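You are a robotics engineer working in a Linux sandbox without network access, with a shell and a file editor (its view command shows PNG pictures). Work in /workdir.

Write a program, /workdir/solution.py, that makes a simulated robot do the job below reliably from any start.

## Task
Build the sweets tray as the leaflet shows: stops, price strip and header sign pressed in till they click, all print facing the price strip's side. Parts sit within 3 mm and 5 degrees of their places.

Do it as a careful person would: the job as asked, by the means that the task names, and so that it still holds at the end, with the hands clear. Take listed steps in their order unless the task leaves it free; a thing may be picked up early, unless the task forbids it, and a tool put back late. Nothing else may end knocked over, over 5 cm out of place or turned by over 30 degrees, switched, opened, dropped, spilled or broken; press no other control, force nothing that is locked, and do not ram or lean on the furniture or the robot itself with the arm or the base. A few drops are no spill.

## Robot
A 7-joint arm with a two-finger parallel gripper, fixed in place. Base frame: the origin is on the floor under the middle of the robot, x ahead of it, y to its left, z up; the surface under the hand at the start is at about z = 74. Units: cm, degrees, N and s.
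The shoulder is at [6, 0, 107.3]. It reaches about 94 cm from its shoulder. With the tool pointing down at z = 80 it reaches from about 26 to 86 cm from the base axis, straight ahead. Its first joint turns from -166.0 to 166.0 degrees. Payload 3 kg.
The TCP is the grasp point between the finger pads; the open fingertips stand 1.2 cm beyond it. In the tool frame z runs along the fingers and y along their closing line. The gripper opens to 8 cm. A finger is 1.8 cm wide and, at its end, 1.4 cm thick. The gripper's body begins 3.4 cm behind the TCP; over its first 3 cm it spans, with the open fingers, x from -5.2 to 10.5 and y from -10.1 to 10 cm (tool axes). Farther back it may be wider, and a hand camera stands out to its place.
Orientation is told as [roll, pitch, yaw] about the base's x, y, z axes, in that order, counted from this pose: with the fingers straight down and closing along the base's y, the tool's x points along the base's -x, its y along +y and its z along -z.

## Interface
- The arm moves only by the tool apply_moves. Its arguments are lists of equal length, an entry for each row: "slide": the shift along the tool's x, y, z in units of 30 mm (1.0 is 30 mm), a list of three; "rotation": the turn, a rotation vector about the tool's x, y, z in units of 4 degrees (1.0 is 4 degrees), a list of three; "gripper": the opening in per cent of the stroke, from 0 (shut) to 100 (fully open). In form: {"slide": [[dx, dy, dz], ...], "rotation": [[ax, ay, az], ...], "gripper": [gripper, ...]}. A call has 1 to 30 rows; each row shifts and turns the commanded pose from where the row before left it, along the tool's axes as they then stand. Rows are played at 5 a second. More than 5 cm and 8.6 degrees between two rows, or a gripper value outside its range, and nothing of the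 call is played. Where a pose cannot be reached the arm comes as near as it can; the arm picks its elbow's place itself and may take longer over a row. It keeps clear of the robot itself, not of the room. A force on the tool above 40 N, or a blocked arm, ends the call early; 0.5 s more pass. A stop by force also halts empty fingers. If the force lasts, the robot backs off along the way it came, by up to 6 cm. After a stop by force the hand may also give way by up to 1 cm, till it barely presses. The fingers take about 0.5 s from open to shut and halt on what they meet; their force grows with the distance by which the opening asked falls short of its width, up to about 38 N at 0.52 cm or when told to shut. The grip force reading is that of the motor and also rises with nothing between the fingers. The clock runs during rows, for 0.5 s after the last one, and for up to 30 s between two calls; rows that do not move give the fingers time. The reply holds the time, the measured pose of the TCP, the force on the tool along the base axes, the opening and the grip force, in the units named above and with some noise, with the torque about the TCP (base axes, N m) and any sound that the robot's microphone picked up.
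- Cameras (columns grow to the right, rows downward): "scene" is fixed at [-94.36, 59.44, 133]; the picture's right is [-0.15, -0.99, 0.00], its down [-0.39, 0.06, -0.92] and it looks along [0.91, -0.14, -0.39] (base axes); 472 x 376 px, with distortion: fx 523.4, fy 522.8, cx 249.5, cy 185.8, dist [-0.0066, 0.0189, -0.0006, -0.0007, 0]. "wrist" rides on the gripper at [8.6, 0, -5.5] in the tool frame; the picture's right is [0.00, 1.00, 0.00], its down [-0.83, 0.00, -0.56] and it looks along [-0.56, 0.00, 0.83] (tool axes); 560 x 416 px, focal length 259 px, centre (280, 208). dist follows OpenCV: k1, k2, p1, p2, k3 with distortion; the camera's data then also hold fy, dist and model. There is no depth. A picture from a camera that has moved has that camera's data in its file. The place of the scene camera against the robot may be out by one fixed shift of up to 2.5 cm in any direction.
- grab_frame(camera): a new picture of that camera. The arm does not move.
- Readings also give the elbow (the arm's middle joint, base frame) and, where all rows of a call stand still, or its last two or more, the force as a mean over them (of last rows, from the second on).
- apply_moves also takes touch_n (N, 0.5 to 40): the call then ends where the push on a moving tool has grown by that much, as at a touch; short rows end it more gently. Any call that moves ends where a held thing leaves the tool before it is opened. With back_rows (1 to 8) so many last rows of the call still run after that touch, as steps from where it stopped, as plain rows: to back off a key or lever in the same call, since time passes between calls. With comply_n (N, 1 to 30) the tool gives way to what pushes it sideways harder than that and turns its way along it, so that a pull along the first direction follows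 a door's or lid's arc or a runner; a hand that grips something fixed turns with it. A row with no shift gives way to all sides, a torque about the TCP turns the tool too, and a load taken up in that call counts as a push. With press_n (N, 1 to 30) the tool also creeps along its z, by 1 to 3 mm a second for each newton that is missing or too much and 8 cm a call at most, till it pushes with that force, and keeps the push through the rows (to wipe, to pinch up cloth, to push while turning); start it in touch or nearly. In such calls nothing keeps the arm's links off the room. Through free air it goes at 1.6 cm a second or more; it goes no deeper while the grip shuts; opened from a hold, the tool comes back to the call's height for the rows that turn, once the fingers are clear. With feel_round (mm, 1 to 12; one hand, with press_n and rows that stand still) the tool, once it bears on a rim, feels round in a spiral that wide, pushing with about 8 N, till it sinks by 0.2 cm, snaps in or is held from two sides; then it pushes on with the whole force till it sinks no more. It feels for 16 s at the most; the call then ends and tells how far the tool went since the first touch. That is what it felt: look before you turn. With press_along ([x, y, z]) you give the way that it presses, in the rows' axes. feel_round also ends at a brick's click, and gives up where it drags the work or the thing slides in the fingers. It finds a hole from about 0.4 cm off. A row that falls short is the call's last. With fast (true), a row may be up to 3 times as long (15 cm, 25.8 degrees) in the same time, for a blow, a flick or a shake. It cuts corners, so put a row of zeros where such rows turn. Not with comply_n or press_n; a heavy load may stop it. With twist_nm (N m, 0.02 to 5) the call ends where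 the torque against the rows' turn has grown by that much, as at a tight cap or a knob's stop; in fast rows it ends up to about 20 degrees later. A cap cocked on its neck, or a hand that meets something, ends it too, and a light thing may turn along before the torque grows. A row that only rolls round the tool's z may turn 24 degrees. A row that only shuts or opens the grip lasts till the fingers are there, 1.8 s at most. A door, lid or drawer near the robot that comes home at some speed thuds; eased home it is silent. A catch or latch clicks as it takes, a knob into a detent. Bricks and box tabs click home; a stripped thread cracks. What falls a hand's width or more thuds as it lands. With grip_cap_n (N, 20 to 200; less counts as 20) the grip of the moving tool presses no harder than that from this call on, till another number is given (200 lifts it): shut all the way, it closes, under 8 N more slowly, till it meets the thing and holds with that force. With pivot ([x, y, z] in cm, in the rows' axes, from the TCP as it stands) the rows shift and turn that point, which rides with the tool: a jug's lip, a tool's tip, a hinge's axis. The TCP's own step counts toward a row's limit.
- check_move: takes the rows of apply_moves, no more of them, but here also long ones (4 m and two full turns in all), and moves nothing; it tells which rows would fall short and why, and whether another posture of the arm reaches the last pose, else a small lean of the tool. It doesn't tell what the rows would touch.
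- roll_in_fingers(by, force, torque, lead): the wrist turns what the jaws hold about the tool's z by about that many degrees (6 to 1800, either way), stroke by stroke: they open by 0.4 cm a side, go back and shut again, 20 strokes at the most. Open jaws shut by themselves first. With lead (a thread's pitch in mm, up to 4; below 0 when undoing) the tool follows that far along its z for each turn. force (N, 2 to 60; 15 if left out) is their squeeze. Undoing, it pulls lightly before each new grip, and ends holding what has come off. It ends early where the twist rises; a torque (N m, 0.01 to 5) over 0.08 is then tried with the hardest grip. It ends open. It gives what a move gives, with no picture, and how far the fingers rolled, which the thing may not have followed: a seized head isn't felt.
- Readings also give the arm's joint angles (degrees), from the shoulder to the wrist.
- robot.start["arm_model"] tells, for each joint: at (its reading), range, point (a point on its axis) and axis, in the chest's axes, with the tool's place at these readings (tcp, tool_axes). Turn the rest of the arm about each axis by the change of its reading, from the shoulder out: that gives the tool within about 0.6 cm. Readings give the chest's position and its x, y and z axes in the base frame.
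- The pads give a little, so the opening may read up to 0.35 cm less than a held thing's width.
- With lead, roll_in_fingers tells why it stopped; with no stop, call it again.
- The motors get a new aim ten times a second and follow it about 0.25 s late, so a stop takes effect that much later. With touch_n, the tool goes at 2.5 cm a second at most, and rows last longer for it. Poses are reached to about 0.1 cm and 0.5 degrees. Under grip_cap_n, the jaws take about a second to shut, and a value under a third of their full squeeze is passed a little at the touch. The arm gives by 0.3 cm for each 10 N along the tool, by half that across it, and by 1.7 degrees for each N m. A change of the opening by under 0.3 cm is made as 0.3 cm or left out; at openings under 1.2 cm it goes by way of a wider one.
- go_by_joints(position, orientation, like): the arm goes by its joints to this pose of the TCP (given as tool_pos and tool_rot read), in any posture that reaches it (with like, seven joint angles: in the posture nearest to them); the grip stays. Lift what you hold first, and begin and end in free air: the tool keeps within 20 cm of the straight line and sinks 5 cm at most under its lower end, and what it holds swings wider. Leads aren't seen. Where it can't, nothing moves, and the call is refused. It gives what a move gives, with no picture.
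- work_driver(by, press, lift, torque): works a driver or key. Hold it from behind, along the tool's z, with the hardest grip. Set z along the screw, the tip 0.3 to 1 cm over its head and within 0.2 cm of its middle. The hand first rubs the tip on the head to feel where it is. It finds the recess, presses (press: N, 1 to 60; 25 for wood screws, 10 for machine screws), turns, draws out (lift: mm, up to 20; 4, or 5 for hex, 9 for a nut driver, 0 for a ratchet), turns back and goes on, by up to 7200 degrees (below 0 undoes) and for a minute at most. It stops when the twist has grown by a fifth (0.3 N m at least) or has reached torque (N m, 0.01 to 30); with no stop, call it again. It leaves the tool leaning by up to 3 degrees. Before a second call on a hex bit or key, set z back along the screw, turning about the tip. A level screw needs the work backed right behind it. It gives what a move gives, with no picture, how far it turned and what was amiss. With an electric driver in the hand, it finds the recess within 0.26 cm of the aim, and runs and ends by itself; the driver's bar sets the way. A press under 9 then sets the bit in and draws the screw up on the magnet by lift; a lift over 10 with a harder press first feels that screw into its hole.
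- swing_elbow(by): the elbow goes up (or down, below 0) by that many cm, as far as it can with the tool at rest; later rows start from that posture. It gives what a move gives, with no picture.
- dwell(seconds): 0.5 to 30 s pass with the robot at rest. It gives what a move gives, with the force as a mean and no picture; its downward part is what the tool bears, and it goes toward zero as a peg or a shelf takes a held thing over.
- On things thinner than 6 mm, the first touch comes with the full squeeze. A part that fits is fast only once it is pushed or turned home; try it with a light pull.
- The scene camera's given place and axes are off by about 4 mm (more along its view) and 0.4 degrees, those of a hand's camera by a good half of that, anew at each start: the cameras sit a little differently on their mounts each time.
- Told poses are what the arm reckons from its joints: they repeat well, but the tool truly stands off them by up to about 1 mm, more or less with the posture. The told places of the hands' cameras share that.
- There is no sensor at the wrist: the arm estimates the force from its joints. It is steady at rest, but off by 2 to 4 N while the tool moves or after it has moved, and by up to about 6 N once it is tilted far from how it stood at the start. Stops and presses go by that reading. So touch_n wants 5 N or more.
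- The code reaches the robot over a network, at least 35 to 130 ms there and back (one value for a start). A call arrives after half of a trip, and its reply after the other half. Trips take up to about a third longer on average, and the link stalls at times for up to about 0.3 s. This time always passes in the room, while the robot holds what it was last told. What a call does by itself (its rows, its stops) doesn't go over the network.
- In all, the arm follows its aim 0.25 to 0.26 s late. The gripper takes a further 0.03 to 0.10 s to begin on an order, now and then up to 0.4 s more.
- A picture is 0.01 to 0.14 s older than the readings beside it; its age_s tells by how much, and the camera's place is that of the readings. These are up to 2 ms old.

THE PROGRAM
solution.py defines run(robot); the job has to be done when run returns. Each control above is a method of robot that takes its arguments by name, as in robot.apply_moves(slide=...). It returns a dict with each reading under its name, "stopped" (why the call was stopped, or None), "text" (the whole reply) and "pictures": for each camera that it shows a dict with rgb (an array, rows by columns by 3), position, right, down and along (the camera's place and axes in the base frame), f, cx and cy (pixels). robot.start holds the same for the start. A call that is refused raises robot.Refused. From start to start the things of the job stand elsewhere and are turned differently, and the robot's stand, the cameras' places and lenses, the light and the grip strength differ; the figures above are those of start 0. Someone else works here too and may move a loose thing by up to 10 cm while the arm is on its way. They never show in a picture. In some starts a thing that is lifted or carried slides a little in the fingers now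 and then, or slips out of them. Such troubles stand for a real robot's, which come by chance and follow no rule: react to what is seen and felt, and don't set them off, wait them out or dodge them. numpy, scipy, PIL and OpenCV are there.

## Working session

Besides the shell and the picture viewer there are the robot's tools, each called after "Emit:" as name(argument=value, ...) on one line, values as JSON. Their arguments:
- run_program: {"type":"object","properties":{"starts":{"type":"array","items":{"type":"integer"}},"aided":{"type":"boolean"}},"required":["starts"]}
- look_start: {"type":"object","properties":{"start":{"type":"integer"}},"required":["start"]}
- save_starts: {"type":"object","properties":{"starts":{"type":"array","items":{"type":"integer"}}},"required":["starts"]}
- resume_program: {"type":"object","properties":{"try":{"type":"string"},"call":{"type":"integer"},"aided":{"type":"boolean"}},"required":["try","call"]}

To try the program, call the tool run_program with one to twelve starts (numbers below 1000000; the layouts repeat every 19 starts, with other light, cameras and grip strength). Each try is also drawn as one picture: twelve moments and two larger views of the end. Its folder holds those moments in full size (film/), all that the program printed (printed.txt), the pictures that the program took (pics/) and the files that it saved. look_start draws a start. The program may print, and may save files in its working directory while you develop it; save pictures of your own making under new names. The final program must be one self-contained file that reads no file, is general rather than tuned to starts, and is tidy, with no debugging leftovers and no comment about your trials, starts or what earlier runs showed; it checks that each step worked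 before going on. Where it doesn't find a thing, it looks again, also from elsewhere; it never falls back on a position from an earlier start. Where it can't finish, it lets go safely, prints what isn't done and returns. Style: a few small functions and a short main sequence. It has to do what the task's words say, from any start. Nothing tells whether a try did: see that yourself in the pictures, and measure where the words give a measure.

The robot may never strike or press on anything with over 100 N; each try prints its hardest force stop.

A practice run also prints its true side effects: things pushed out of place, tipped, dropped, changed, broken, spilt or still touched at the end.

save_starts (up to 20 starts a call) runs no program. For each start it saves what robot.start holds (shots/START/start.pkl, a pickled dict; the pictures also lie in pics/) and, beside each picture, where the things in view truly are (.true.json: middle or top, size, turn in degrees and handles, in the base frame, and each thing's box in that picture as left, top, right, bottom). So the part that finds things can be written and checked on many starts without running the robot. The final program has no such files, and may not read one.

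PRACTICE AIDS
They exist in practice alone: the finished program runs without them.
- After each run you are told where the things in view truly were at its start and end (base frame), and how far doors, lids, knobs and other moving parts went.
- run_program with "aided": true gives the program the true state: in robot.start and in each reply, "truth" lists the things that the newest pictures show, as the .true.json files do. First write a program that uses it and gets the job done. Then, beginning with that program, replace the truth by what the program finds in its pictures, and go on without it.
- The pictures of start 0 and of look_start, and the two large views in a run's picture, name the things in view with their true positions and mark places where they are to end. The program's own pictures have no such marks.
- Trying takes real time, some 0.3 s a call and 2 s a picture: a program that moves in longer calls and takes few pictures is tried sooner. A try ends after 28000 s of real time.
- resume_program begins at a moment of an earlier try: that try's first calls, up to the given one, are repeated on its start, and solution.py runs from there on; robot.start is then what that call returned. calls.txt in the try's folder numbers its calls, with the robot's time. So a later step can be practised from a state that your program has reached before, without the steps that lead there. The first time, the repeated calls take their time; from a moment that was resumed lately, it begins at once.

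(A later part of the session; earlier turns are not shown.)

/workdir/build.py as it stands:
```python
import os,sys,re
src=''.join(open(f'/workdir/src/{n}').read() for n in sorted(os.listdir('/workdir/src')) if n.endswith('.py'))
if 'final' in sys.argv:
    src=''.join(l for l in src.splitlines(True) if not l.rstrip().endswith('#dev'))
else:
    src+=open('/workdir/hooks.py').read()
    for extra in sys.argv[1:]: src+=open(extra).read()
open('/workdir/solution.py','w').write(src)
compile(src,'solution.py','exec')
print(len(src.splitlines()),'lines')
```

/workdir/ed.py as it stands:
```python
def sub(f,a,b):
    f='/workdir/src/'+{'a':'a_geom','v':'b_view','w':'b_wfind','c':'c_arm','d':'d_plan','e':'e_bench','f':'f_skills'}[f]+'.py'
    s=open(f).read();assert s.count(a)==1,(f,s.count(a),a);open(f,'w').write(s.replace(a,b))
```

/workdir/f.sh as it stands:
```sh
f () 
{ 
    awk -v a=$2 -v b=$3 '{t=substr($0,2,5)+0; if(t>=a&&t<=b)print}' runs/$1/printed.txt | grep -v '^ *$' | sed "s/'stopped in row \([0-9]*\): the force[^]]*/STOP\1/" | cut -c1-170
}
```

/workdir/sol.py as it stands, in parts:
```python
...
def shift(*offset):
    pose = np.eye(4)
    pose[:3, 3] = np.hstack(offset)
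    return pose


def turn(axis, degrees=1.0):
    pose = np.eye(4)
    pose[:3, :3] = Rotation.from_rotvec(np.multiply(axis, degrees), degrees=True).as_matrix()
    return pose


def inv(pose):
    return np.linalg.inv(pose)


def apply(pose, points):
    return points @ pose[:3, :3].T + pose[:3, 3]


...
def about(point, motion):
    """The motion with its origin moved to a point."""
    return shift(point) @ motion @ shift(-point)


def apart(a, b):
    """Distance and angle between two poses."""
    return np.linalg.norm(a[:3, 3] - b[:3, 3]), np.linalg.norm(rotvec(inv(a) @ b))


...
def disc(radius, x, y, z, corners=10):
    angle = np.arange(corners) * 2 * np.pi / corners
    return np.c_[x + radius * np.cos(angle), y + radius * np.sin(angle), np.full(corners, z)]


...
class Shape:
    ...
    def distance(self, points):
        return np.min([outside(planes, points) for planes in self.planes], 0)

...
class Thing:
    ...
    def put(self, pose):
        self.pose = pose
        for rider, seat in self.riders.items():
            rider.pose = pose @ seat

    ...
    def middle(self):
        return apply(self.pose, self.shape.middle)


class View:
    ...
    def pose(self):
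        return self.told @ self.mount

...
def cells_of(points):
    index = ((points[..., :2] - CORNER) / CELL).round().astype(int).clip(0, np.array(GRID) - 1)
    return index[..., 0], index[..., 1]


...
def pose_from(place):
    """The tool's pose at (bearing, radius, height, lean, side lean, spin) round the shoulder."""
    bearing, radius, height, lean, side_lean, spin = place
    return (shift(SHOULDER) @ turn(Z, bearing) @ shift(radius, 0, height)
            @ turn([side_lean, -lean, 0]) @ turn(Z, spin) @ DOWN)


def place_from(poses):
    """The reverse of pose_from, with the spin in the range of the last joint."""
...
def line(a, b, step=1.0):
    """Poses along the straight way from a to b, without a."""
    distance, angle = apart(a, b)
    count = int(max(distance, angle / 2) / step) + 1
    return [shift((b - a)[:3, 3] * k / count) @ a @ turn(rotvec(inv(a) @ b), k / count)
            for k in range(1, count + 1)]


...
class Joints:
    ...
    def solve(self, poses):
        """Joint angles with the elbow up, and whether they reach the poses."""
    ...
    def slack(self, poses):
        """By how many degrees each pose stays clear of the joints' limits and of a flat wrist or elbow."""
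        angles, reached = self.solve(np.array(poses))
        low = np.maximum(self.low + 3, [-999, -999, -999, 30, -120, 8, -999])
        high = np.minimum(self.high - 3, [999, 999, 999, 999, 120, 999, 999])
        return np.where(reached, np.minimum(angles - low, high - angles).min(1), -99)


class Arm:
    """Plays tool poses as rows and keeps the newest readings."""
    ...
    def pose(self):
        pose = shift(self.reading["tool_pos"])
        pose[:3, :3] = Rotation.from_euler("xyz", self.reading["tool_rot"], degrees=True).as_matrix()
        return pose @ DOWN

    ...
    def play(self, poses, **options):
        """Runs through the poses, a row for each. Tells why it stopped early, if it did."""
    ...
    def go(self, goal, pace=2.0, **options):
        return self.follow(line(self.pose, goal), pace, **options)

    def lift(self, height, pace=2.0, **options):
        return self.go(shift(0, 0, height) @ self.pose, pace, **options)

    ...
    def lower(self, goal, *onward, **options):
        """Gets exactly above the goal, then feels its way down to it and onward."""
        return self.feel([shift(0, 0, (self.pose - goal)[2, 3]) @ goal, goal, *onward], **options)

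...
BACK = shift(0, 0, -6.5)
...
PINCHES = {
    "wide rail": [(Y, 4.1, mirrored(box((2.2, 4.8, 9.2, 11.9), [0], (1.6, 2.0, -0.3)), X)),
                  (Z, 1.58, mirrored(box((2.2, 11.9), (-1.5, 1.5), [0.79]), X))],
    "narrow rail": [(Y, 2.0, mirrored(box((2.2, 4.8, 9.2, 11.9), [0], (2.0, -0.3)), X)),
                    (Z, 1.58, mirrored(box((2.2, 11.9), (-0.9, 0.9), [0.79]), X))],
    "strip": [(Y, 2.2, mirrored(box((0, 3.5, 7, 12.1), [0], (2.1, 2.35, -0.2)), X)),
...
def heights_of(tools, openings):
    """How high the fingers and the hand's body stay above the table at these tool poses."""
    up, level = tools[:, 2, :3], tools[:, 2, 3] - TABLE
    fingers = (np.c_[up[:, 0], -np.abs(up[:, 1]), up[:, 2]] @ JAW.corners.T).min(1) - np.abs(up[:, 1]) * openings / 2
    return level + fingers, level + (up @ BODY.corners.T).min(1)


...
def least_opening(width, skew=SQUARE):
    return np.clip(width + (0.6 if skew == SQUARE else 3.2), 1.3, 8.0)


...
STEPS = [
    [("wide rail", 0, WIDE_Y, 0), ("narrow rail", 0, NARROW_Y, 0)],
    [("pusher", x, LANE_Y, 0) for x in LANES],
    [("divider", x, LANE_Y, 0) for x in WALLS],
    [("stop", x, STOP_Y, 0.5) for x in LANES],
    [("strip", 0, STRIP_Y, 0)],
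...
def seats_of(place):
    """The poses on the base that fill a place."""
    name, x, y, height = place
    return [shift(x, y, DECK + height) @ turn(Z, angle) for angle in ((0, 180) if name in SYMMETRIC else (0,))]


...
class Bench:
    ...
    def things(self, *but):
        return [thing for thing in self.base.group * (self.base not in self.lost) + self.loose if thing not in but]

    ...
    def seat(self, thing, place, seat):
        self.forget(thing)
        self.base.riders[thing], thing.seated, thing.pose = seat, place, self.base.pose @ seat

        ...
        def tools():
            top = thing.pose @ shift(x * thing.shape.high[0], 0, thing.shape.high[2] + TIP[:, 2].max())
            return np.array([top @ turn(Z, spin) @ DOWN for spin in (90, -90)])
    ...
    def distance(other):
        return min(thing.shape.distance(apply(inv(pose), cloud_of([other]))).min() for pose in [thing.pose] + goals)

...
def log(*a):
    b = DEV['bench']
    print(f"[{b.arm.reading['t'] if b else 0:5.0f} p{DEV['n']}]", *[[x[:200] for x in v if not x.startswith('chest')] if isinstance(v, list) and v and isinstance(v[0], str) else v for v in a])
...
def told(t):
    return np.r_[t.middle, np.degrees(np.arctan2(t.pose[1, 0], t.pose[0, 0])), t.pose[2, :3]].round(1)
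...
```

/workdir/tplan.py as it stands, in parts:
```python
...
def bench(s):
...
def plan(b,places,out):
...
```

View /workdir/v/a.png

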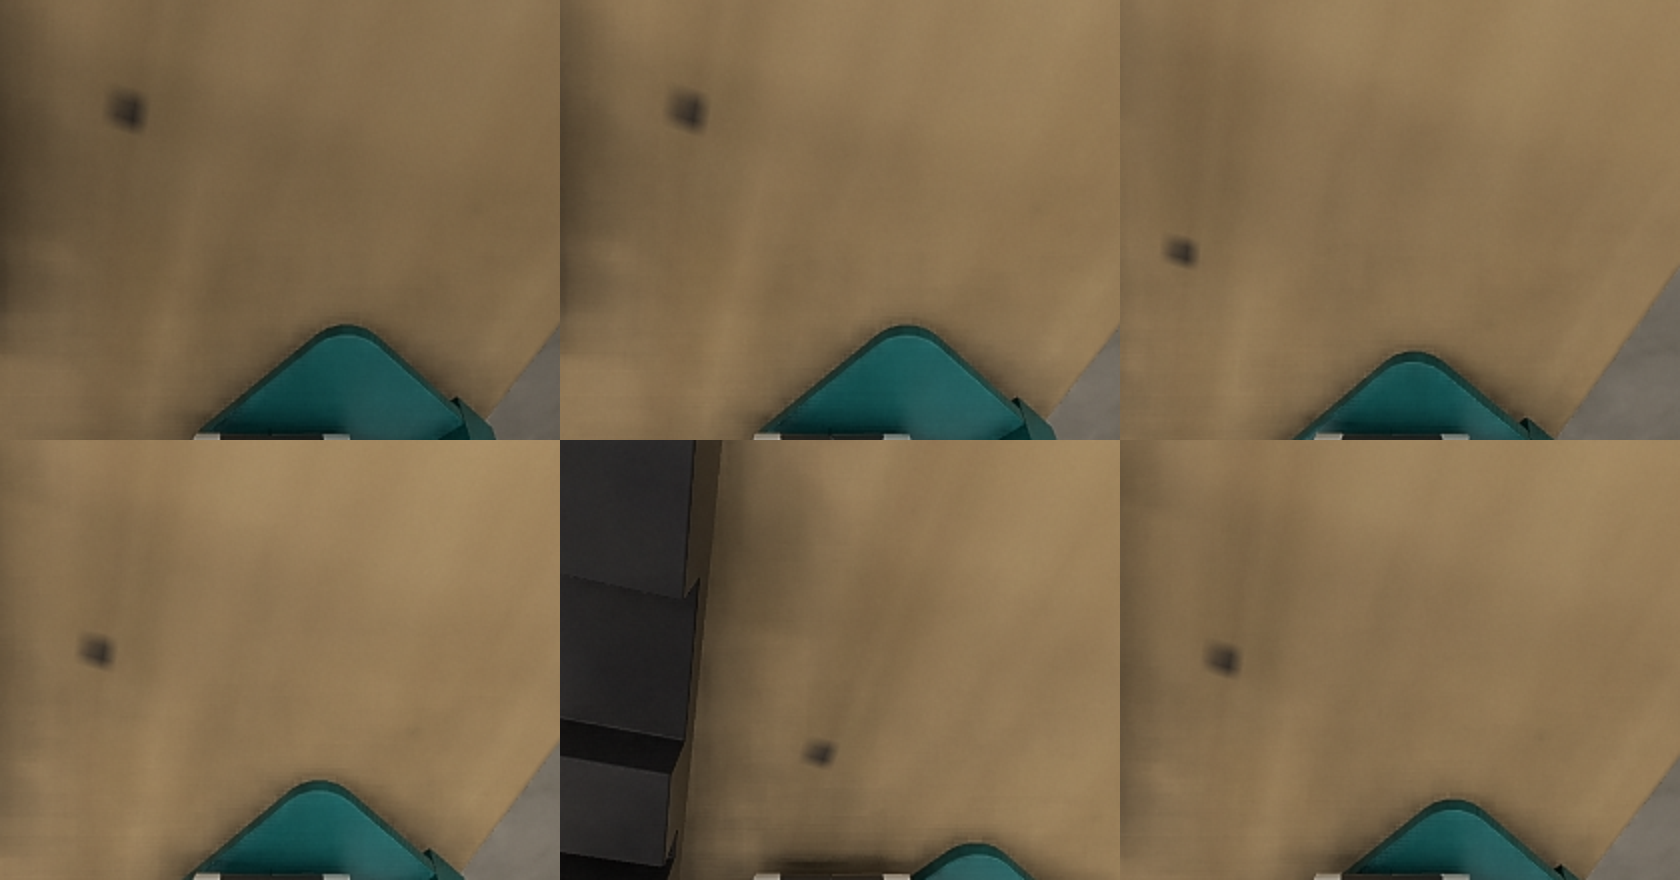

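```bash
cd /workdir && cat > x_drag2.py <<'EOF'

def _run(robot):
    arm = Arm(robot); arm.opening = 0
    def stop():
        r = robot.grab_frame(camera='wrist')
        return min((np.array(u['centre']) for u in r['truth'] if 'stop' in u['name']), key=lambda c: np.linalg.norm(c - arm.pose[:3, 3]))
    level = arm.pose
    c0 = stop()
    ax = np.array([np.cos(np.radians(110)), np.sin(np.radians(110)), 0]); up = np.array([ax[1], -ax[0], 0])
    print('rel', (level[:3, 3] - c0) @ ax, (level[:3, 3] - c0) @ up)
    sign = 1
    for along, depth, pace in ((1.0, .1, .3), (1.0, .1, .1), (1.0, .25, .1), (1.0, .5, .3), (2.0, .1, .3), (2.0, .25, .3), (2.0, .25, .1), (2.0, .5, .3)):
        for d in (ax, -ax):
            arm.lift(2)
            c = stop()
            t = level.copy(); t[:2, 3] = (c + up * along)[:2]
            arm.lower(shift(0, 0, .3) @ t, shift(0, 0, -1) @ t, pace=.3)
            z = arm.pose[2, 3]
            p = shift(0, 0, -depth) @ arm.pose
            s = arm.play([p] * 2 + line(p, shift(2.5 * d) @ p, pace))
            f = arm.reading['contact_force']; went = (arm.pose - p)[:3, 3] @ d
            print(along, depth, pace, 'z', round(z, 2), 'went', round(went, 2), 'moved', (stop() - c).round(1), f, s and s[:60])
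EOF
python build.py x_drag2.py; cat dbg.py dv.py | head -60
```

```text
1737 lines
from dv import *
def shots(run):
    out={}
    with open(f'runs/{run}/shots.pkl','rb') as f:
        while True:
            try: d=pickle.load(f)
            except EOFError: break
            out[d['n']]=d
    return out
def load(d):
    pic=dict(d['pic']);pic['rgb']=cv2.imdecode(pic['rgb'],1)
    View.mount=d['mount'];View.wood=d['wood']
    v=View(pic,d['tool'],d['width'])
    tray=[Thing(*x) for x in d['tray']];loose=[Thing(*x) for x in d['loose']]
    held=d['held'] and Thing(d['held'][0],d['tool']@d['held'][1])
    return v,tray,loose,held
if __name__=='__main__':
    S=shots(sys.argv[1]);ims=[]
    for n in sys.argv[2:]:
        raw=n.endswith('r');n=int(n.rstrip('r'))
        v,tray,loose,held=load(S[n]);im=draw(v,[] if raw else tray+loose+([held] if held else []))
        cv2.putText(im,str(n),(5,30),0,1,(0,255,255),2);ims.append(im)
    mont(ims,'v/a.png',2 if len(ims)<5 else 3,(.9 if len(ims)<5 else .6) if len(ims)>1 else 1.3)
import pickle,glob,time,sys
from mont import mont
src=''.join(open(f'/workdir/src/{n}').read() for n in sorted(__import__('os').listdir('/workdir/src')) if n.endswith('.py'))
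src+=open('/workdir/hooks.py').read()
if open('/workdir/sol.py').read()!=src:
    import os;open(f'/tmp/sol{os.getpid()}','w').write(src);os.system(f'cp /tmp/sol{os.getpid()} /workdir/sol.tmp{os.getpid()}; mv /workdir/sol.tmp{os.getpid()} /workdir/sol.py')
from sol import *
import sol
TN={'display tray base':'base','narrow notched rail':'narrow rail','wide notched rail':'wide rail','lane divider':'divider','spring pusher':'pusher','price tag':'tag','front stop':'stop','price strip':'strip','header sign':'header'}
def tpose(t):
    k=TN[t['name']];x,y,z=t['centre']
    if k=='stop' and z<75:
        P=turn(Z,t['yaw'])@turn(X,97);c=apply(P,SHAPES[k].middle);return shift(x-c[0],y-c[1],74.73)@P
    return shift(x,y,74)@turn(Z,t['yaw'])
def survey(path):
    st,out=pickle.load(open(path+'/survey.pkl','rb'));tr=[]
    for o in out:
        for t in o['truth']:
            if t['name'] in TN and not any(u['name']==t['name'] and np.allclose(u['centre'],t['centre'],atol=1) for u in tr): tr.append(t)
    return st,[View(o['pictures']['wrist'],o['pose'],8.0) for o in out],[Thing(TN[t['name']],tpose(t)) for t in tr]
def draw(v,things,k=2,others=None):
    im=cv2.resize(np.clip(v.image[...,::-1],0,255).astype(np.uint8),None,fx=k,fy=k,interpolation=cv2.INTER_CUBIC)
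    for t in things:
        i=v.edges(t,[u for u in things if u is not t])
        for p in (v.project(apply(t.pose,t.shape.edges[i,0]))+.5)*k-.5: im[int(round(p[1])),int(round(p[0]))]=(0,255,0) if t.kind!='tag' else (255,0,255)
    return im[::-1,::-1].copy()
```

Emit:
resume_program(try="013_start7", call=65, aided=true)

```text
start 7: the program ran to its end; ended at 265 s after 81 calls; force stops 6, the hardest at 40 N; side effects: pt stop0 is still touched; picture: runs/016_start7/film.png
truly, at the start (base frame, cm): display tray base middle [54.3, 47.3, 75.5], turned -45.0 degrees; narrow notched rail middle [43.4, 37.1, 74.8], turned -41.0 degrees; wide notched rail middle [51.7, 20.0, 74.8], turned -48.0 degrees; lane divider middle [38.8, 58.7, 77.1], turned -28.0 degrees; lane divider middle [25.6, 57.5, 77.1], turned -131.0 degrees; lane divider middle [32.7, 76.8, 77.1], turned -49.0 degrees; lane divider middle [26.4, 85.3, 77.1], turned 131.0 degrees; spring pusher middle [62.5, 24.6, 76.9], turned -44.0 degrees; price tag middle [75.1, 3.2, 75.8], turned 89.0 degrees; spring pusher middle [68.1, 20.9, 76.9], turned -47.0 degrees; price tag middle [84.3, 8.7, 75.8], turned 87.0 degrees; spring pusher middle [70.9, 14.0, 76.9], turned -50.0 degrees; price tag middle [81.6, 18.6, 75.8], turned 150.0 degrees; front stop middle [27.3, 40.6, 74.5], turned 110.0 degrees; front stop middle [21.7, 50.8, 76.3], turned 137.0 degrees; front stop middle [45.8, 77.1, 74.5], turned 176.0 degrees
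truly, at the end (base frame, cm): display tray base middle [54.3, 47.3, 75.5], turned -45.0 degrees; narrow notched rail middle [43.4, 37.1, 74.8], turned -41.0 degrees; wide notched rail middle [51.7, 20.0, 74.8], turned -48.0 degrees; lane divider middle [38.8, 58.7, 77.1], turned -28.0 degrees; lane divider middle [25.6, 57.5, 77.1], turned -131.0 degrees; lane divider middle [32.7, 76.8, 77.1], turned -49.0 degrees; lane divider middle [26.4, 85.3, 77.1], turned 131.0 degrees; spring pusher middle [62.5, 24.6, 76.9], turned -44.0 degrees; price tag middle [75.1, 3.2, 75.8], turned 89.0 degrees; spring pusher middle [68.1, 20.9, 76.9], turned -47.0 degrees; price tag middle [84.3, 8.7, 75.8], turned 87.0 degrees; spring pusher middle [70.9, 14.0, 76.9], turned -50.0 degrees; price tag middle [81.6, 18.6, 75.8], turned 150.0 degrees; front stop middle [28.3, 39.1, 74.5], turned 109.0 degrees; header sign middle [83.3, 34.1, 79.2], turned -59.0 degrees
```

```bash
cd /workdir && grep -v '^ *$' runs/016_start7/printed.txt | cut -c1-200
```

```text
rel 0.613080639377086 1.1809030991664706
1.0 0.1 0.3 z 75.98 went 2.51 moved [-0.2  0.6  0. ] [1.1, -3.3, 3.7] None
1.0 0.1 0.3 z 75.97 went 2.48 moved [ 0.5 -1.   0. ] [-1.0, 1.8, 2.6] None
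1.0 0.1 0.1 z 75.98 went 2.31 moved [-0.8  1.9  0. ] [1.4, -5.1, 3.7] None
1.0 0.1 0.1 z 75.98 went 2.35 moved [ 0.8 -2.   0. ] [-0.7, 0.5, 3.5] None
1.0 0.25 0.1 z 75.98 went 2.22 moved [-0.6  1.3  0. ] [2.7, -8.6, 7.6] None
1.0 0.25 0.1 z 75.98 went 1.51 moved [ 0.5 -1.2  0. ] [1.8, -1.9, -0.2] stopped in row 22: the force on the tool passed its limit at
1.0 0.5 0.3 z 75.99 went 0.19 moved [0. 0. 0.] [0.0, -1.0, -0.6] stopped in row 5: the force on the tool passed its limit at 
1.0 0.5 0.3 z 75.97 went 0.46 moved [ 0.1 -0.3  0. ] [1.2, -2.5, 1.3] stopped in row 7: the force on the tool passed its limit at 
2.0 0.1 0.3 z 75.84 went 2.47 moved [-0.4  0.8  0. ] [0.4, -4.6, 4.5] None
2.0 0.1 0.3 z 75.85 went 2.54 moved [ 0.6 -1.1  0. ] [-0.5, 0.4, 3.0] None
2.0 0.25 0.3 z 75.86 went 2.38 moved [-0.3  0.8  0. ] [2.7, -6.7, 7.0] None
2.0 0.25 0.3 z 75.86 went 2.3 moved [ 0.7 -1.2  0. ] [-2.5, 2.8, 4.9] None
2.0 0.25 0.1 z 75.86 went 2.27 moved [-0.5  1.   0. ] [3.2, -6.1, 6.7] None
2.0 0.25 0.1 z 75.85 went 1.86 moved [ 0.6 -1.1  0. ] [1.5, -2.2, 1.5] stopped in row 24: the force on the tool passed its limit at
2.0 0.5 0.3 z 75.84 went 0.77 moved [-0.2  0.3  0. ] [-0.3, -1.3, 0.1] stopped in row 8: the force on the tool passed its limit at 
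2.0 0.5 0.3 z 75.87 went 0.6 moved [ 0.3 -0.3  0. ] [0.3, -1.1, -0.2] stopped in row 8: the force on the tool passed its limit at 
[    0 p0] real time 103 cpu 1
```

```bash
cd /workdir && export OMP_NUM_THREADS=1 OPENBLAS_NUM_THREADS=1 && cat > t10.py <<'EOF'
from tplan import *
for s in (7,14):
    b=bench(s)
    t=max((t for t in b.loose if t.kind=='stop'),key=lambda t:np.hypot(t.middle[0]-6,t.middle[1]))
    g=PL.grips['stop'];tools=t.pose@g.poses
    lean=np.degrees(np.arccos(np.clip(-tools[:,2,2],-1,1)));f,body=heights_of(tools,least_opening(g.widths))
    ok=(lean<70)&(f>.08)&(body>.35)
    print(s,told(t))
    T=tools[ok]
    sl=[PL.joints.slack(x) for x in (T,shift(0,0,9)@T,T@BACK)]
    ang,re=PL.joints.solve(T)
    for k in np.argsort(-sl[0])[:6]: print(place_from(T[k]),sl[0][k],sl[1][k],sl[2][k],ang[k],re[k])
print(PL.joints.low,PL.joints.high)
for lean in (0,16,32,45,55,65):
    print(lean,[(r,round(PL.joints.solve(pose_from([40,r,75.7,lean,0,0])[None])[0][0,3])) for r in range(78,96) if PL.joints.solve(pose_from([40,r,75.7,lean,0,0])[None])[1][0]][-5:])
EOF
python t10.py
```

```text
3.813793897628784 {'wide rail': (556, 6), 'narrow rail': (446, 6), 'strip': (513, 6), 'pusher': (294, 7), 'divider': (290, 6), 'stop': (320, 6), 'tag': (800, 6), 'header': (246, 5)}
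7 [ 45.8  77.2  74.5 175.9   0.    1.   -0.1]
[62.47 85.83 75.76 27.77 12.02 23.41] 17.121087050111484 22.760419783930384 15.56956519654743 [ 60.7   78.1    2.16  47.12  21.79  28.83 -42.  ] True
[62.78 86.94 75.74 27.83 11.87 23.09] 3.199617312058315 21.8611651274581 17.422838584017317 [ 61.04  85.68   1.77  33.2   18.79  34.82 -38.1 ] True
[ 62.78  86.94  75.74  27.83  11.87 203.09] -12.137483146488961 -12.813212306520427 -19.7596331573844 [  61.04   85.61    1.78   33.33   18.82   34.76 -218.14] True
[ 62.47  85.83  75.76  27.77  12.02 203.41] -16.015124020230417 -14.9871799712636 -22.058845551324197 [  60.69   78.08    2.16   47.16   21.81   28.81 -222.02] True
[ 63.04  87.86  75.67  42.63  17.95 202.83] -35.7619063480997 -38.689814658467014 -59.28642272100859 [  58.15   84.65   12.87   41.08   35.02   16.31 -241.76] True
[ 62.78  86.94  75.74  42.55  18.14 203.09] -41.914071735360835 -42.56243657865636 -63.31142007581724 [  57.4    80.39   13.1    48.33   41.03   13.85 -247.91] True
14 [28.1 83.1 74.5 69.2 -0.   1.  -0.1]
[ 75.9   86.14  75.51  -1.66 -14.16 -96.69] -99.0 -99.0 -99.0 [ 79.24  94.21  -1.77   7.4  -11.25  79.85 101.74] False
[ 75.9   86.14  75.51  -1.66 -14.16  83.31] -99.0 -99.0 -99.0 [ 79.24  94.21  -1.77   7.4  -11.25  79.86 -78.25] False
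[ 75.9   86.14  75.51   0.2    1.73 -96.69] -99.0 -99.0 -99.0 [75.5  93.31  0.21  9.02  1.43 76.59 96.02] False
[75.9  86.14 75.51  0.2   1.73 83.31] -99.0 -99.0 -99.0 [ 75.5   93.31   0.21   9.01   1.43  76.59 -83.98] False
[ 75.88  86.14  75.76  -5.37 -45.95  83.33] -99.0 -99.0 -99.0 [ 86.15  98.23  -5.41   4.06 -35.55  89.65 -70.49] False
[ 75.88  86.14  75.76  -3.52 -30.05 -96.67] -99.0 -99.0 -99.0 [ 82.86  95.94  -3.79   5.42 -23.35  84.58 106.16] False
[-164.  -99. -164.    6. -164.  -33. -209.] [164.  99. 164. 174. 164. 179. 119.]
0 [(78, 53), (79, 45), (80, 27)]
16 [(80, 68), (81, 63), (82, 58), (83, 52), (84, 43)]
32 [(83, 69), (84, 64), (85, 59), (86, 53), (87, 44)]
45 [(85, 64), (86, 59), (87, 53), (88, 45), (89, 27)]
55 [(84, 67), (85, 62), (86, 57), (87, 51), (88, 42)]
65 [(83, 65), (84, 61), (85, 55), (86, 49), (87, 39)]
```

```bash
cd /workdir && export OMP_NUM_THREADS=1 OPENBLAS_NUM_THREADS=1 && cat ed.py && python - <<'EOF'
from ed import sub
sub('f','''    arm.lower(tool @ BACK, shift(0, 0, 0.4) @ tool, shift(0, 0, -0.15) @ tool)
    log('  on it', (arm.pose - tool)[:3, 3], arm.reading['contact_force'], arm.reading['text'].split('\\n')[12:])  #dev
    arm.play([arm.pose] * 3 + line(arm.pose, shift(offset) @ arm.pose, 0.3), press_n=6, press_along=(-arm.pose[2, :3]).tolist())
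    log('  dragged', (arm.pose - tool)[:3, 3], arm.reading['contact_force'], arm.reading['text'].split('\\n')[12:])  #dev
    arm.lift(3)
    thing.put(shift(offset) @ thing.pose)
''','''    if arm.lower(tool @ BACK, shift(0, 0, 0.5) @ tool, shift(0, 0, -0.45) @ tool, pace=0.3) and apart(arm.pose, tool)[0] < 0.6:
        log('  on it', (arm.pose - tool)[:3, 3], arm.reading['contact_force'], arm.reading['text'].split('\\n')[12:])  #dev
        pressed = shift(0, 0, -0.11) @ arm.pose
        for part in (0.5, 1):
            arm.play([shift(offset * (part - 0.5)) @ pressed] + line(shift(offset * (part - 0.5)) @ pressed, shift(offset * part) @ pressed, 0.1))
            log('  dragged', (arm.pose - tool)[:3, 3], arm.reading['contact_force'], arm.reading['text'].split('\\n')[12:])  #dev
        thing.put(shift(offset) @ thing.pose)
    arm.go(arm.pose @ BACK)
''')
sub('d','''table[cells_of(apply(goal, shape.corners))].all()''','''table[cells_of(disc(4, *(thing.middle + offset)))].all()''')
EOF
cat > t11.py <<'EOF'
# random displacement of one part just before its turn
from tplan import *
rng=np.random.default_rng(int(sys.argv[1]))
for s in map(int,sys.argv[2:]):
    b0=bench(s)
    parts=sorted((k for k,t in enumerate(b0.loose) if t.kind in PINCHES),key=lambda k:-np.hypot(b0.loose[k].middle[0]-6,b0.loose[k].middle[1]))
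    for k in parts[:2]+list(rng.choice(parts,2)):
        b=bench(s);t=b.loose[k];out=[];t0=time.time()
        for places in STEPS:
            if any(p[0]==t.name for p in places):
                for _ in range(100):
                    a=rng.uniform(0,7);pose=shift(rng.uniform(4,9)*np.array([np.cos(a),np.sin(a),0]))@about(t.middle,turn(Z,rng.uniform(-20,20)))@t.pose
                    pts=apply(pose,t.shape.cloud)
                    if b.table[cells_of(pts)].all() and min(o.shape.distance(apply(inv(o.pose),pts)).min() for o in b.things(t))>.5: t.pose=pose;break
                r=np.hypot(t.middle[0]-6,t.middle[1])
                plan(b,places,out);break
            for p in places:
                o=next((o for o in b.loose if o.name==p[0]),None)
                if o: b.seat(o,p,seats_of(p)[0])
        print(s,t.name,f'r{r:.0f}',round(time.time()-t0),'; '.join(out),flush=True)
EOF
(timeout 560 python t11.py 1 0 1 2 3 4 5 6 7 8 9 > t11a.txt 2>&1 &) ; timeout 560 python t11.py 2 10 11 12 13 14 15 16 17 18 > t11b.txt 2>&1; sleep 5; cat t11a.txt t11b.txt | cut -c1-330
```

```text
def sub(f,a,b):
    f='/workdir/src/'+{'a':'a_geom','v':'b_view','w':'b_wfind','c':'c_arm','d':'d_plan','e':'e_bench','f':'f_skills'}[f]+'.py'
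    s=open(f).read();assert s.count(a)==1,(f,s.count(a),a);open(f,'w').write(s.replace(a,b))
3.8489954471588135 {'wide rail': (556, 6), 'narrow rail': (446, 6), 'strip': (513, 6), 'pusher': (294, 7), 'divider': (290, 6), 'stop': (320, 6), 'tag': (800, 6), 'header': (246, 5)}
0 stop r81 16 
0 divider r83 4 
0 strip r68 3 
0 strip r67 3 
1 stop r80 23 
1 divider r82 4 
1 blue tag r71 5 
1 divider r81 4 
2 header r70 0 
2 divider r82 4 
2 divider r67 4 
2 blue tag r50 3 
3 divider r89 6 divider r89 c13 skew(0, 0) w0.3 [0.  5.4 5.3] lean48 stage[0. 0. 1.]
3 pusher r87 2 header r75 c4 skew(0, 0) w0.42 [0.  0.  9.4] lean0 clear
3 divider r64 6 
3 header r70 0 
4 header r95 1 FAIL no way to bring the header to its seat
4 yellow tag r82 5 
4 green tag r70 5 
4 pusher r60 1 
5 blue tag r91 3 FAIL no way to bring the blue tag to its seat
5 green tag r80 4 
5 pusher r64 1 
5 divider r68 4 
6 divider r93 5 divider r93 c14 skew(0, 12) w0.3 [ 0.  -5.4  5.3] lean32 stage[0. 0. 1.]
6 divider r74 5 
6 pusher r81 1 
6 stop r64 26 
7 divider r80 4 
7 stop r91 5 FAIL no way to bring the stop to its seat
7 divider r66 5 
7 blue tag r83 4 
8 divider r75 4 
8 pusher r84 1 
8 wide rail r36 2 
8 blue tag r72 3 
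9 divider r81 4 
9 header r67 0 
9 divider r64 4 
9 blue tag r48 3 
3.8486082553863525 {'wide rail': (556, 6), 'narrow rail': (446, 6), 'strip': (513, 6), 'pusher': (294, 7), 'divider': (290, 6), 'stop': (320, 6), 'tag': (800, 6), 'header': (246, 5)}
10 divider r76 4 
10 divider r86 4 
10 narrow rail r41 3 
10 stop r77 18 
11 green tag r86 5 
11 header r80 0 
11 yellow tag r65 6 header r84 c6 skew(0, 0) w0.42 [-2.5  0.   9.4] lean16 clear; tag r89 c13 skew(0, 0) w4.6 [ 0.  -1.1  3.2] lean48 stage[0. 0. 1.]
11 wide rail r49 2 
12 header r92 2 header r92 c11 skew(0, 22) w0.42 [-5.   0.   9.4] lean32 ; NOWAY header
12 pusher r86 1 
12 divider r75 5 
12 stop r68 19 
13 pusher r87 2 
13 divider r73 4 
13 pusher r56 2 pusher r88 c13 skew(0, 0) w2.4 [0.  5.6 1.9] lean16 stage[0. 0. 1.]
13 pusher r73 2 pusher r88 c13 skew(0, 0) w2.4 [0.  5.6 1.9] lean16 stage[0. 0. 1.]
14 stop r85 15 DRAG stop [69. 84. 76. 16.  0. 91.] [-2.5  -4.33  0.  ]
14 divider r67 4 
14 divider r76 4 
14 divider r76 4 
15 divider r87 7 divider r87 c8 skew(0, -22) w0.3 [0.  0.  5.3] lean16 ; NOWAY divider
15 header r80 0 
15 divider r59 7 divider r87 c8 skew(0, 22) w0.3 [0.  0.  5.3] lean16 ; NOWAY divider
15 stop r66 25 
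16 stop r84 12 DRAG stop [65. 84. 77. 16. -0. 90.] [-2.5  -4.33  0.  ]
16 pusher r86 1 
16 strip r49 3 
16 divider r50 4 
17 divider r88 5 divider r88 c13 skew(0, 0) w0.3 [ 0.  -5.4  5.3] lean48 stage[0. 0. 1.]
17 stop r84 12 
17 stop r78 13 
17 divider r84 4 
18 divider r82 4 divider r82 c5 skew(0, 12) w0.3 [0.  0.  5.3] lean0 ; NOWAY divider
18 pusher r77 1 
18 yellow tag r74 8 
18 blue tag r39 14 
```

```bash
cd /workdir && for d in runs/01[0-3]_start*; do awk -v d=$d '/MOVE/{m=$0} /is not where it was|has shifted/{print d, substr(m,1,90); w=1} w&&/found/{print "      ->", substr($0,1,110); w=0}' $d/printed.txt; done 2>/dev/null | head -60
```

```text
runs/011_start12 [  161 p31] MOVE pusher [ 63.8 -36.7  76.9 -90.1   0.    0.    1. ] cost 3.6 grip [0.   3.
runs/011_start12 [  545 p85] MOVE stop [67.  38.1 74.5 46.1  0.   1.  -0.1] cost 13.5 grip [0.   1.33 3.2 ]
runs/011_start9 [  365 p61] MOVE stop [ 31.3  62.   74.5 108.7  -0.    1.   -0.1] cost 13.7 grip [0.   1.3
runs/011_start9 [  456 p72] MOVE stop [ 18.6  33.8  74.5 154.4   0.    1.   -0.1] cost 13.9 grip [0.   1.3
runs/011_start9 [  501 p78] MOVE stop [ 18.6  33.8  74.5 -26.4   0.   -1.   -0.1] cost 13.9 grip [ 0.   -1
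runs/011_start9 [  540 p84] MOVE stop [ 18.6  33.8  74.5 -26.6   0.   -1.   -0.1] cost 13.9 grip [ 0.   -1
runs/011_start9 [  540 p84] MOVE stop [ 18.6  33.8  74.5 -26.6   0.   -1.   -0.1] cost 13.9 grip [ 0.   -1
runs/012_start13 [  198 p36] MOVE pusher [ 88.7  30.6  76.9 123.3  -0.   -0.    1. ] cost 12.9 grip [0.  5.
      -> [  225 p41]   found pusher [ 95.1  34.4  76.9 123.5  -0.   -0.    1. ] None err [0.1 0.1 0. ] tilt 0/0
runs/012_start15 [   72 p16] MOVE wide rail [ 45.1  -8.1  74.8 -84.7  -0.    0.    1. ] cost 7.9 grip [-2.2
      -> [  102 p21]   found wide rail [ 44.4 -11.   74.8 -84.4  -0.    0.    1. ] None err [0.1 0.1 0. ] tilt 0/0
runs/012_start3 [  205 p40] MOVE pusher [  77.2   45.1   76.9 -127.8   -0.    -0.     1. ] cost 5.9 grip [
      -> [  229 p45]   found pusher [  79.3   51.1   76.9 -127.3   -0.    -0.     1. ] None err [-0.1  0.   0. ] tilt 0
```

```bash
cd /workdir && . ./f.sh; f 011_start12 161 200 | head -20; echo; f 011_start12 545 600 | head; echo; f 011_start9 365 400 | head; echo; f 012_start13 190 260; grep -h "LOST\|moved" runs/012_start*/printed.txt | cut -c1-120 | head -50
```

```text
[  161 p31]   seated [-0.   -0.01  0.03 -0.1   0.03  0.2 ] [0.87 0.88] [0.88 0.89] clicked False
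[  161 p31] MOVE pusher [ 63.8 -36.7  76.9 -90.1   0.    0.    1. ] cost 3.6 grip [0.   3.   5.15] 0.54 ('pusher', 0.0, 0.4, 0)
[  161 p31] travel [-31.  71.  86.   0.  -0. -59.] top 13.0
[  167 p32]   see pusher show 0.72 paint 0.91 edges 0.86 moved 0.06 0.1 [-0.15 -0.17 -0.01]
[  171 p33]   see pusher show 0.71 paint 0.93 edges 0.91 moved 0.07 0.0 [-0.15 -0.09 -0.  ]
[  171 p33] TROUBLE the pusher has shifted []
[  175 p33] MOVE pusher [  52.8  -50.2   76.9 -144.4    0.    -0.     1. ] cost 3.6 grip [0.   3.   5.15] 0.54 ('pusher', 0.0, 0.4, 0)
[  175 p33] travel [-47.  72.  86.  -0.  -0. -97.] top 13.0
[  182 p34]   see pusher show 0.72 paint 0.90 edges 0.88 moved 0.25 0.3 [-0.12 -0.04 -0.  ]
[  186 p35]   see pusher show 0.70 paint 0.91 edges 0.91 moved 0.04 0.0 [-0.15 -0.06  0.  ]
[  187 p35]   gripped 0.55 0.54 37.9 [3.4, -0.4, 2.1] [ 0.03  0.04  0.04 -0.02 -0.18 -0.01]
[  189 p35] travel [ -8.  70.  88.   0.  -0. -82.] top 14.3
[  193 p36]   in hand [ 0.1  -0.02 -0.03  0.08 -0.1   0.15] [0.78 0.88]  w 0.55
[  193 p36]   see base show 0.36 paint 0.83 edges 0.91 moved 0.01 0.0 [-0.07 -0.11  0.27]
[  197 p37]   in hand [ 0.13 -0.04 -0.02  0.14 -0.16  0.17] [0.63 0.84] SLID w 0.55
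[  197 p37]   see base show 0.34 paint 0.82 edges 0.90 moved 0.04 0.1 [-0.1  -0.07  0.26]

[  545 p85]   seated [-0.52  0.01  0.76  0.09  1.01 -0.12] [0.92 0.55] [0.74 0.84] clicked False
[  545 p85] MOVE stop [67.  38.1 74.5 46.1  0.   1.  -0.1] cost 13.5 grip [0.   1.33 3.2 ] 5.0 None
[  545 p85] travel [ 31.  72.  83.  -9.  33. 105.] top 13.0
[  558 p86]   see stop show 0.71 paint 0.92 edges 0.97 moved 0.04 1.4 [-0.07  0.02 -0.03]
[  563 p87]   see stop show 0.71 paint 0.00 edges 0.48 moved 1.54 10.8 [-0.42 -6.95 -0.02]
[  563 p87] LOST stop
[  563 p87] TROUBLE the stop is not where it was []
[  566 p87] travel [ 32.  68. 102.  -0.   0. -80.] top 28.0
[  574 p88] travel [ 32.  68. 102.  -0.   0.   0.] top 28.0
[  578 p89] travel [ 32.  68. 102.  -0.   0.  80.] top 28.0

[  365 p61]   seated [ 0.01 -0.29  0.35 -0.16  0.14  0.42] [0.65 0.84] [0.63 0.86] clicked False
[  365 p61] MOVE stop [ 31.3  62.   74.5 108.7  -0.    1.   -0.1] cost 13.7 grip [0.   1.33 3.2 ] 5.0 None
[  365 p61] travel [ 67.  68.  83. -22.  25. 132.] top 13.0
[  377 p62]   see strip show 0.66 paint 0.94 edges 0.78 moved 0.31 0.2 
[  377 p62]   see stop show 0.71 paint 0.93 edges 0.95 moved 0.15 0.6 [-0.1  -0.03 -0.03]
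[  381 p63]   see stop show 0.72 paint 0.56 edges 0.62 moved 0.32 1.0 [-0.37 -0.17  0.  ]
[  381 p63] TROUBLE the stop has shifted []
[  384 p63] MOVE stop [ 30.9  61.7  74.5 109.2  -0.    1.   -0.1] cost 13.7 grip [0.   1.33 3.2 ] 5.0 None
[  384 p63] travel [ 67.  67.  83. -23.  25. 132.] top 13.0
[  393 p64]   see stop show 0.69 paint 0.93 edges 0.96 moved 0.32 0.9 [-0.1  -0.02  0.  ]

[  191 p35]   in hand [-0.02  0.01  0.03 -0.04 -0.15 -0.09] [2.85 0.95 0.9 ]  w 0.54 err [-0.1  0.1  0. ] tilt 0/0
[  194 p35]   inserted left 0.02 False [0.6, -0.1, 6.3] []
[  198 p36]   check pusher [ 0.03  0.02  0.02  0.    0.   -0.1 ] [2.76 0.91 0.85] [2.09 0.68 0.44]
[  198 p36] MOVE pusher [ 88.7  30.6  76.9 123.3  -0.   -0.    1. ] cost 12.9 grip [0.  5.6 1.9] 2.4 lean 16 skew (0, 0) ('stage', array([0., 0., 1.]))
[  198 p36] travel [ 19.  81.  82.  16.   4. 194.] top 13.2 end 1.7
[  206 p37]   see pusher show 0.45 paint 0.39 edges 0.11 moved 0.21 0.1 True err [-6.2 -3.9  0. ] tilt 0/0
[  206 p37] LOST pusher
[  206 p37] TROUBLE the pusher is not where it was []
[  209 p37] travel [ 20.  72. 102.  -0.   0. 170.] top 28.0 end 0.0
[  214 p38] travel [ 20.  72. 102.  -0.   0.  80.] top 28.0 end 0.0
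[  218 p39] travel [ 20.  72. 102.  -0.   0.   0.] top 28.0 end 0.0
[  221 p40] travel [ 20.  72. 102.  -0.   0. -80.] top 28.0 end 0.0
[  225 p41]   detect pusher 18 [2.72 0.89 0.83]
[  225 p41]   found pusher [ 95.1  34.4  76.9 123.5  -0.   -0.    1. ] None err [0.1 0.1 0. ] tilt 0/0
[  225 p41] LOST pusher
[  225 p41] travel [ 21.  75.  90.  -0.   0. -80.] top 28.0 end 0.0
[  232 p42] travel [21. 75. 90. -0.  0.  0.] top 15.9 end 0.0
[  236 p43] travel [21. 75. 90. -0.  0. 80.] top 15.9 end 0.0
[  239 p44] travel [ 21.  75.  90.  -0.   0. 170.] top 15.9 end 0.0
[  244 p45]   detect pusher 20 [2.68 0.89 0.79]
[  244 p45]   found pusher [ 95.   34.4  76.9 123.5  -0.   -0.    1. ] None err [0.  0.1 0. ] tilt 0/0
[  244 p45] TROUBLE no way to bring the pusher to its seat []
[  244 p45] TROUBLE no way to bring the pusher to its seat []
[  244 p45] TROUBLE no way to bring the pusher to its seat []
[  244 p45] TROUBLE no way to bring the pusher to its seat []
[  244 p45] TROUBLE no way to bring the pusher to its seat []
[  244 p45] TROUBLE no way to bring the pusher to its seat []
[  244 p45] TROUBLE no way to bring the pusher to its seat []
[  244 p45] TROUBLE no way to bring the pusher to its seat []
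[  244 p45] real time 318 cpu 41
[  567 p88]   see yellow tag show 0.81 paint 0.92 edges 0.87 moved 0.33 0.5 False err [-0.1  0.   0. ] tilt 0/0
[  602 p93]   see strip show 0.33 paint 0.95 edges 0.99 moved 0.32 0.4 True 
[  705 p108] LOST blue tag
[  757 p117] LOST green tag
[  606 p91]   see stop show 0.55 paint 0.97 edges 0.98 moved 0.44 6.2 True err [0. 0. 0.] tilt 98/97
[  986 p144] LOST blue tag
[ 1004 p148] LOST green tag
[  206 p37]   see pusher show 0.45 paint 0.39 edges 0.11 moved 0.21 0.1 True err [-6.2 -3.9  0. ] tilt 0/0
[  206 p37] LOST pusher
[  225 p41] LOST pusher
[  543 p85] LOST stop
[  566 p89] LOST stop
[  618 p97]   see stop show 0.59 paint 0.77 edges 0.33 moved 0.20 3.4 True err [-0.5  0.   0. ] tilt 98/97
[  618 p97] LOST stop
[  902 p140] LOST blue tag
[  918 p144] LOST green tag
[   79 p17]   see wide rail show 0.73 paint 0.47 edges 0.19 moved 0.37 0.3 True err [1.1 2.7 0. ] tilt 0/0
[   79 p17] LOST wide rail
[  102 p21] LOST wide rail
[  406 p69] LOST divider
[   96 p19]   see divider show 0.28 paint 0.95 edges 0.70 moved 0.33 0.3 False err [-0.1  0.2  0. ] tilt 0/0
[  106 p21]   see divider show 0.30 paint 0.81 edges 0.75 moved 0.36 0.6 False err [-0.3  0.1  0. ] tilt 0/0
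[  140 p26]   see divider show 0.31 paint 0.96 edges 0.72 moved 0.52 0.4 False err [0. 0. 0.] tilt 0/0
[  282 p47]   see divider show 0.27 paint 0.97 edges 0.89 moved 0.31 0.5 False err [ 0.  -0.1  0. ] tilt 0/0
[  871 p134] LOST blue tag
[  209 p41]   see pusher show 0.73 paint 0.23 edges 0.13 moved 0.32 2.5 True err [-2.  -5.7  0. ] tilt 0/0
[  209 p41] LOST pusher
[  229 p45] LOST pusher
[  367 p65]   see divider show 0.75 paint 0.95 edges 0.83 moved 0.34 0.5 True err [0. 0. 0.] tilt 0/0
[  413 p72]   see blue tag show 0.30 paint 0.89 edges 0.81 moved 0.33 0.6 False err [-0.3 -0.1  0. ] tilt 0/0
[  443 p76]   see stop show 0.33 paint 0.79 edges 0.76 moved 0.57 0.2 False err [-0.5 -0.4 -0.1] tilt 98/97
[  523 p85]   see blue tag show 0.44 paint 0.95 edges 0.98 moved 0.35 2.7 False err [ 0.  -0.1  0. ] tilt 0/0
[  479 p72] LOST stop
[  500 p76] LOST stop
[  878 p131] LOST header
[  531 p85] LOST stop
[  553 p89] LOST stop
[  622 p99] LOST stop
[  644 p103] LOST stop
[  703 p111]   see stop show 0.84 paint 0.91 edges 0.92 moved 0.34 0.6 True err [-0.1  0.   0. ] tilt 0/0
[  228 p42]   see divider show 0.25 paint 0.16 edges 0.92 moved 0.01 0.2 False err [0.  0.1 0. ] tilt 0/0
[  483 p81] LOST stop
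[  505 p85] LOST stop
```

```bash
cd /workdir && python build.py
```

```text
1717 lines
```

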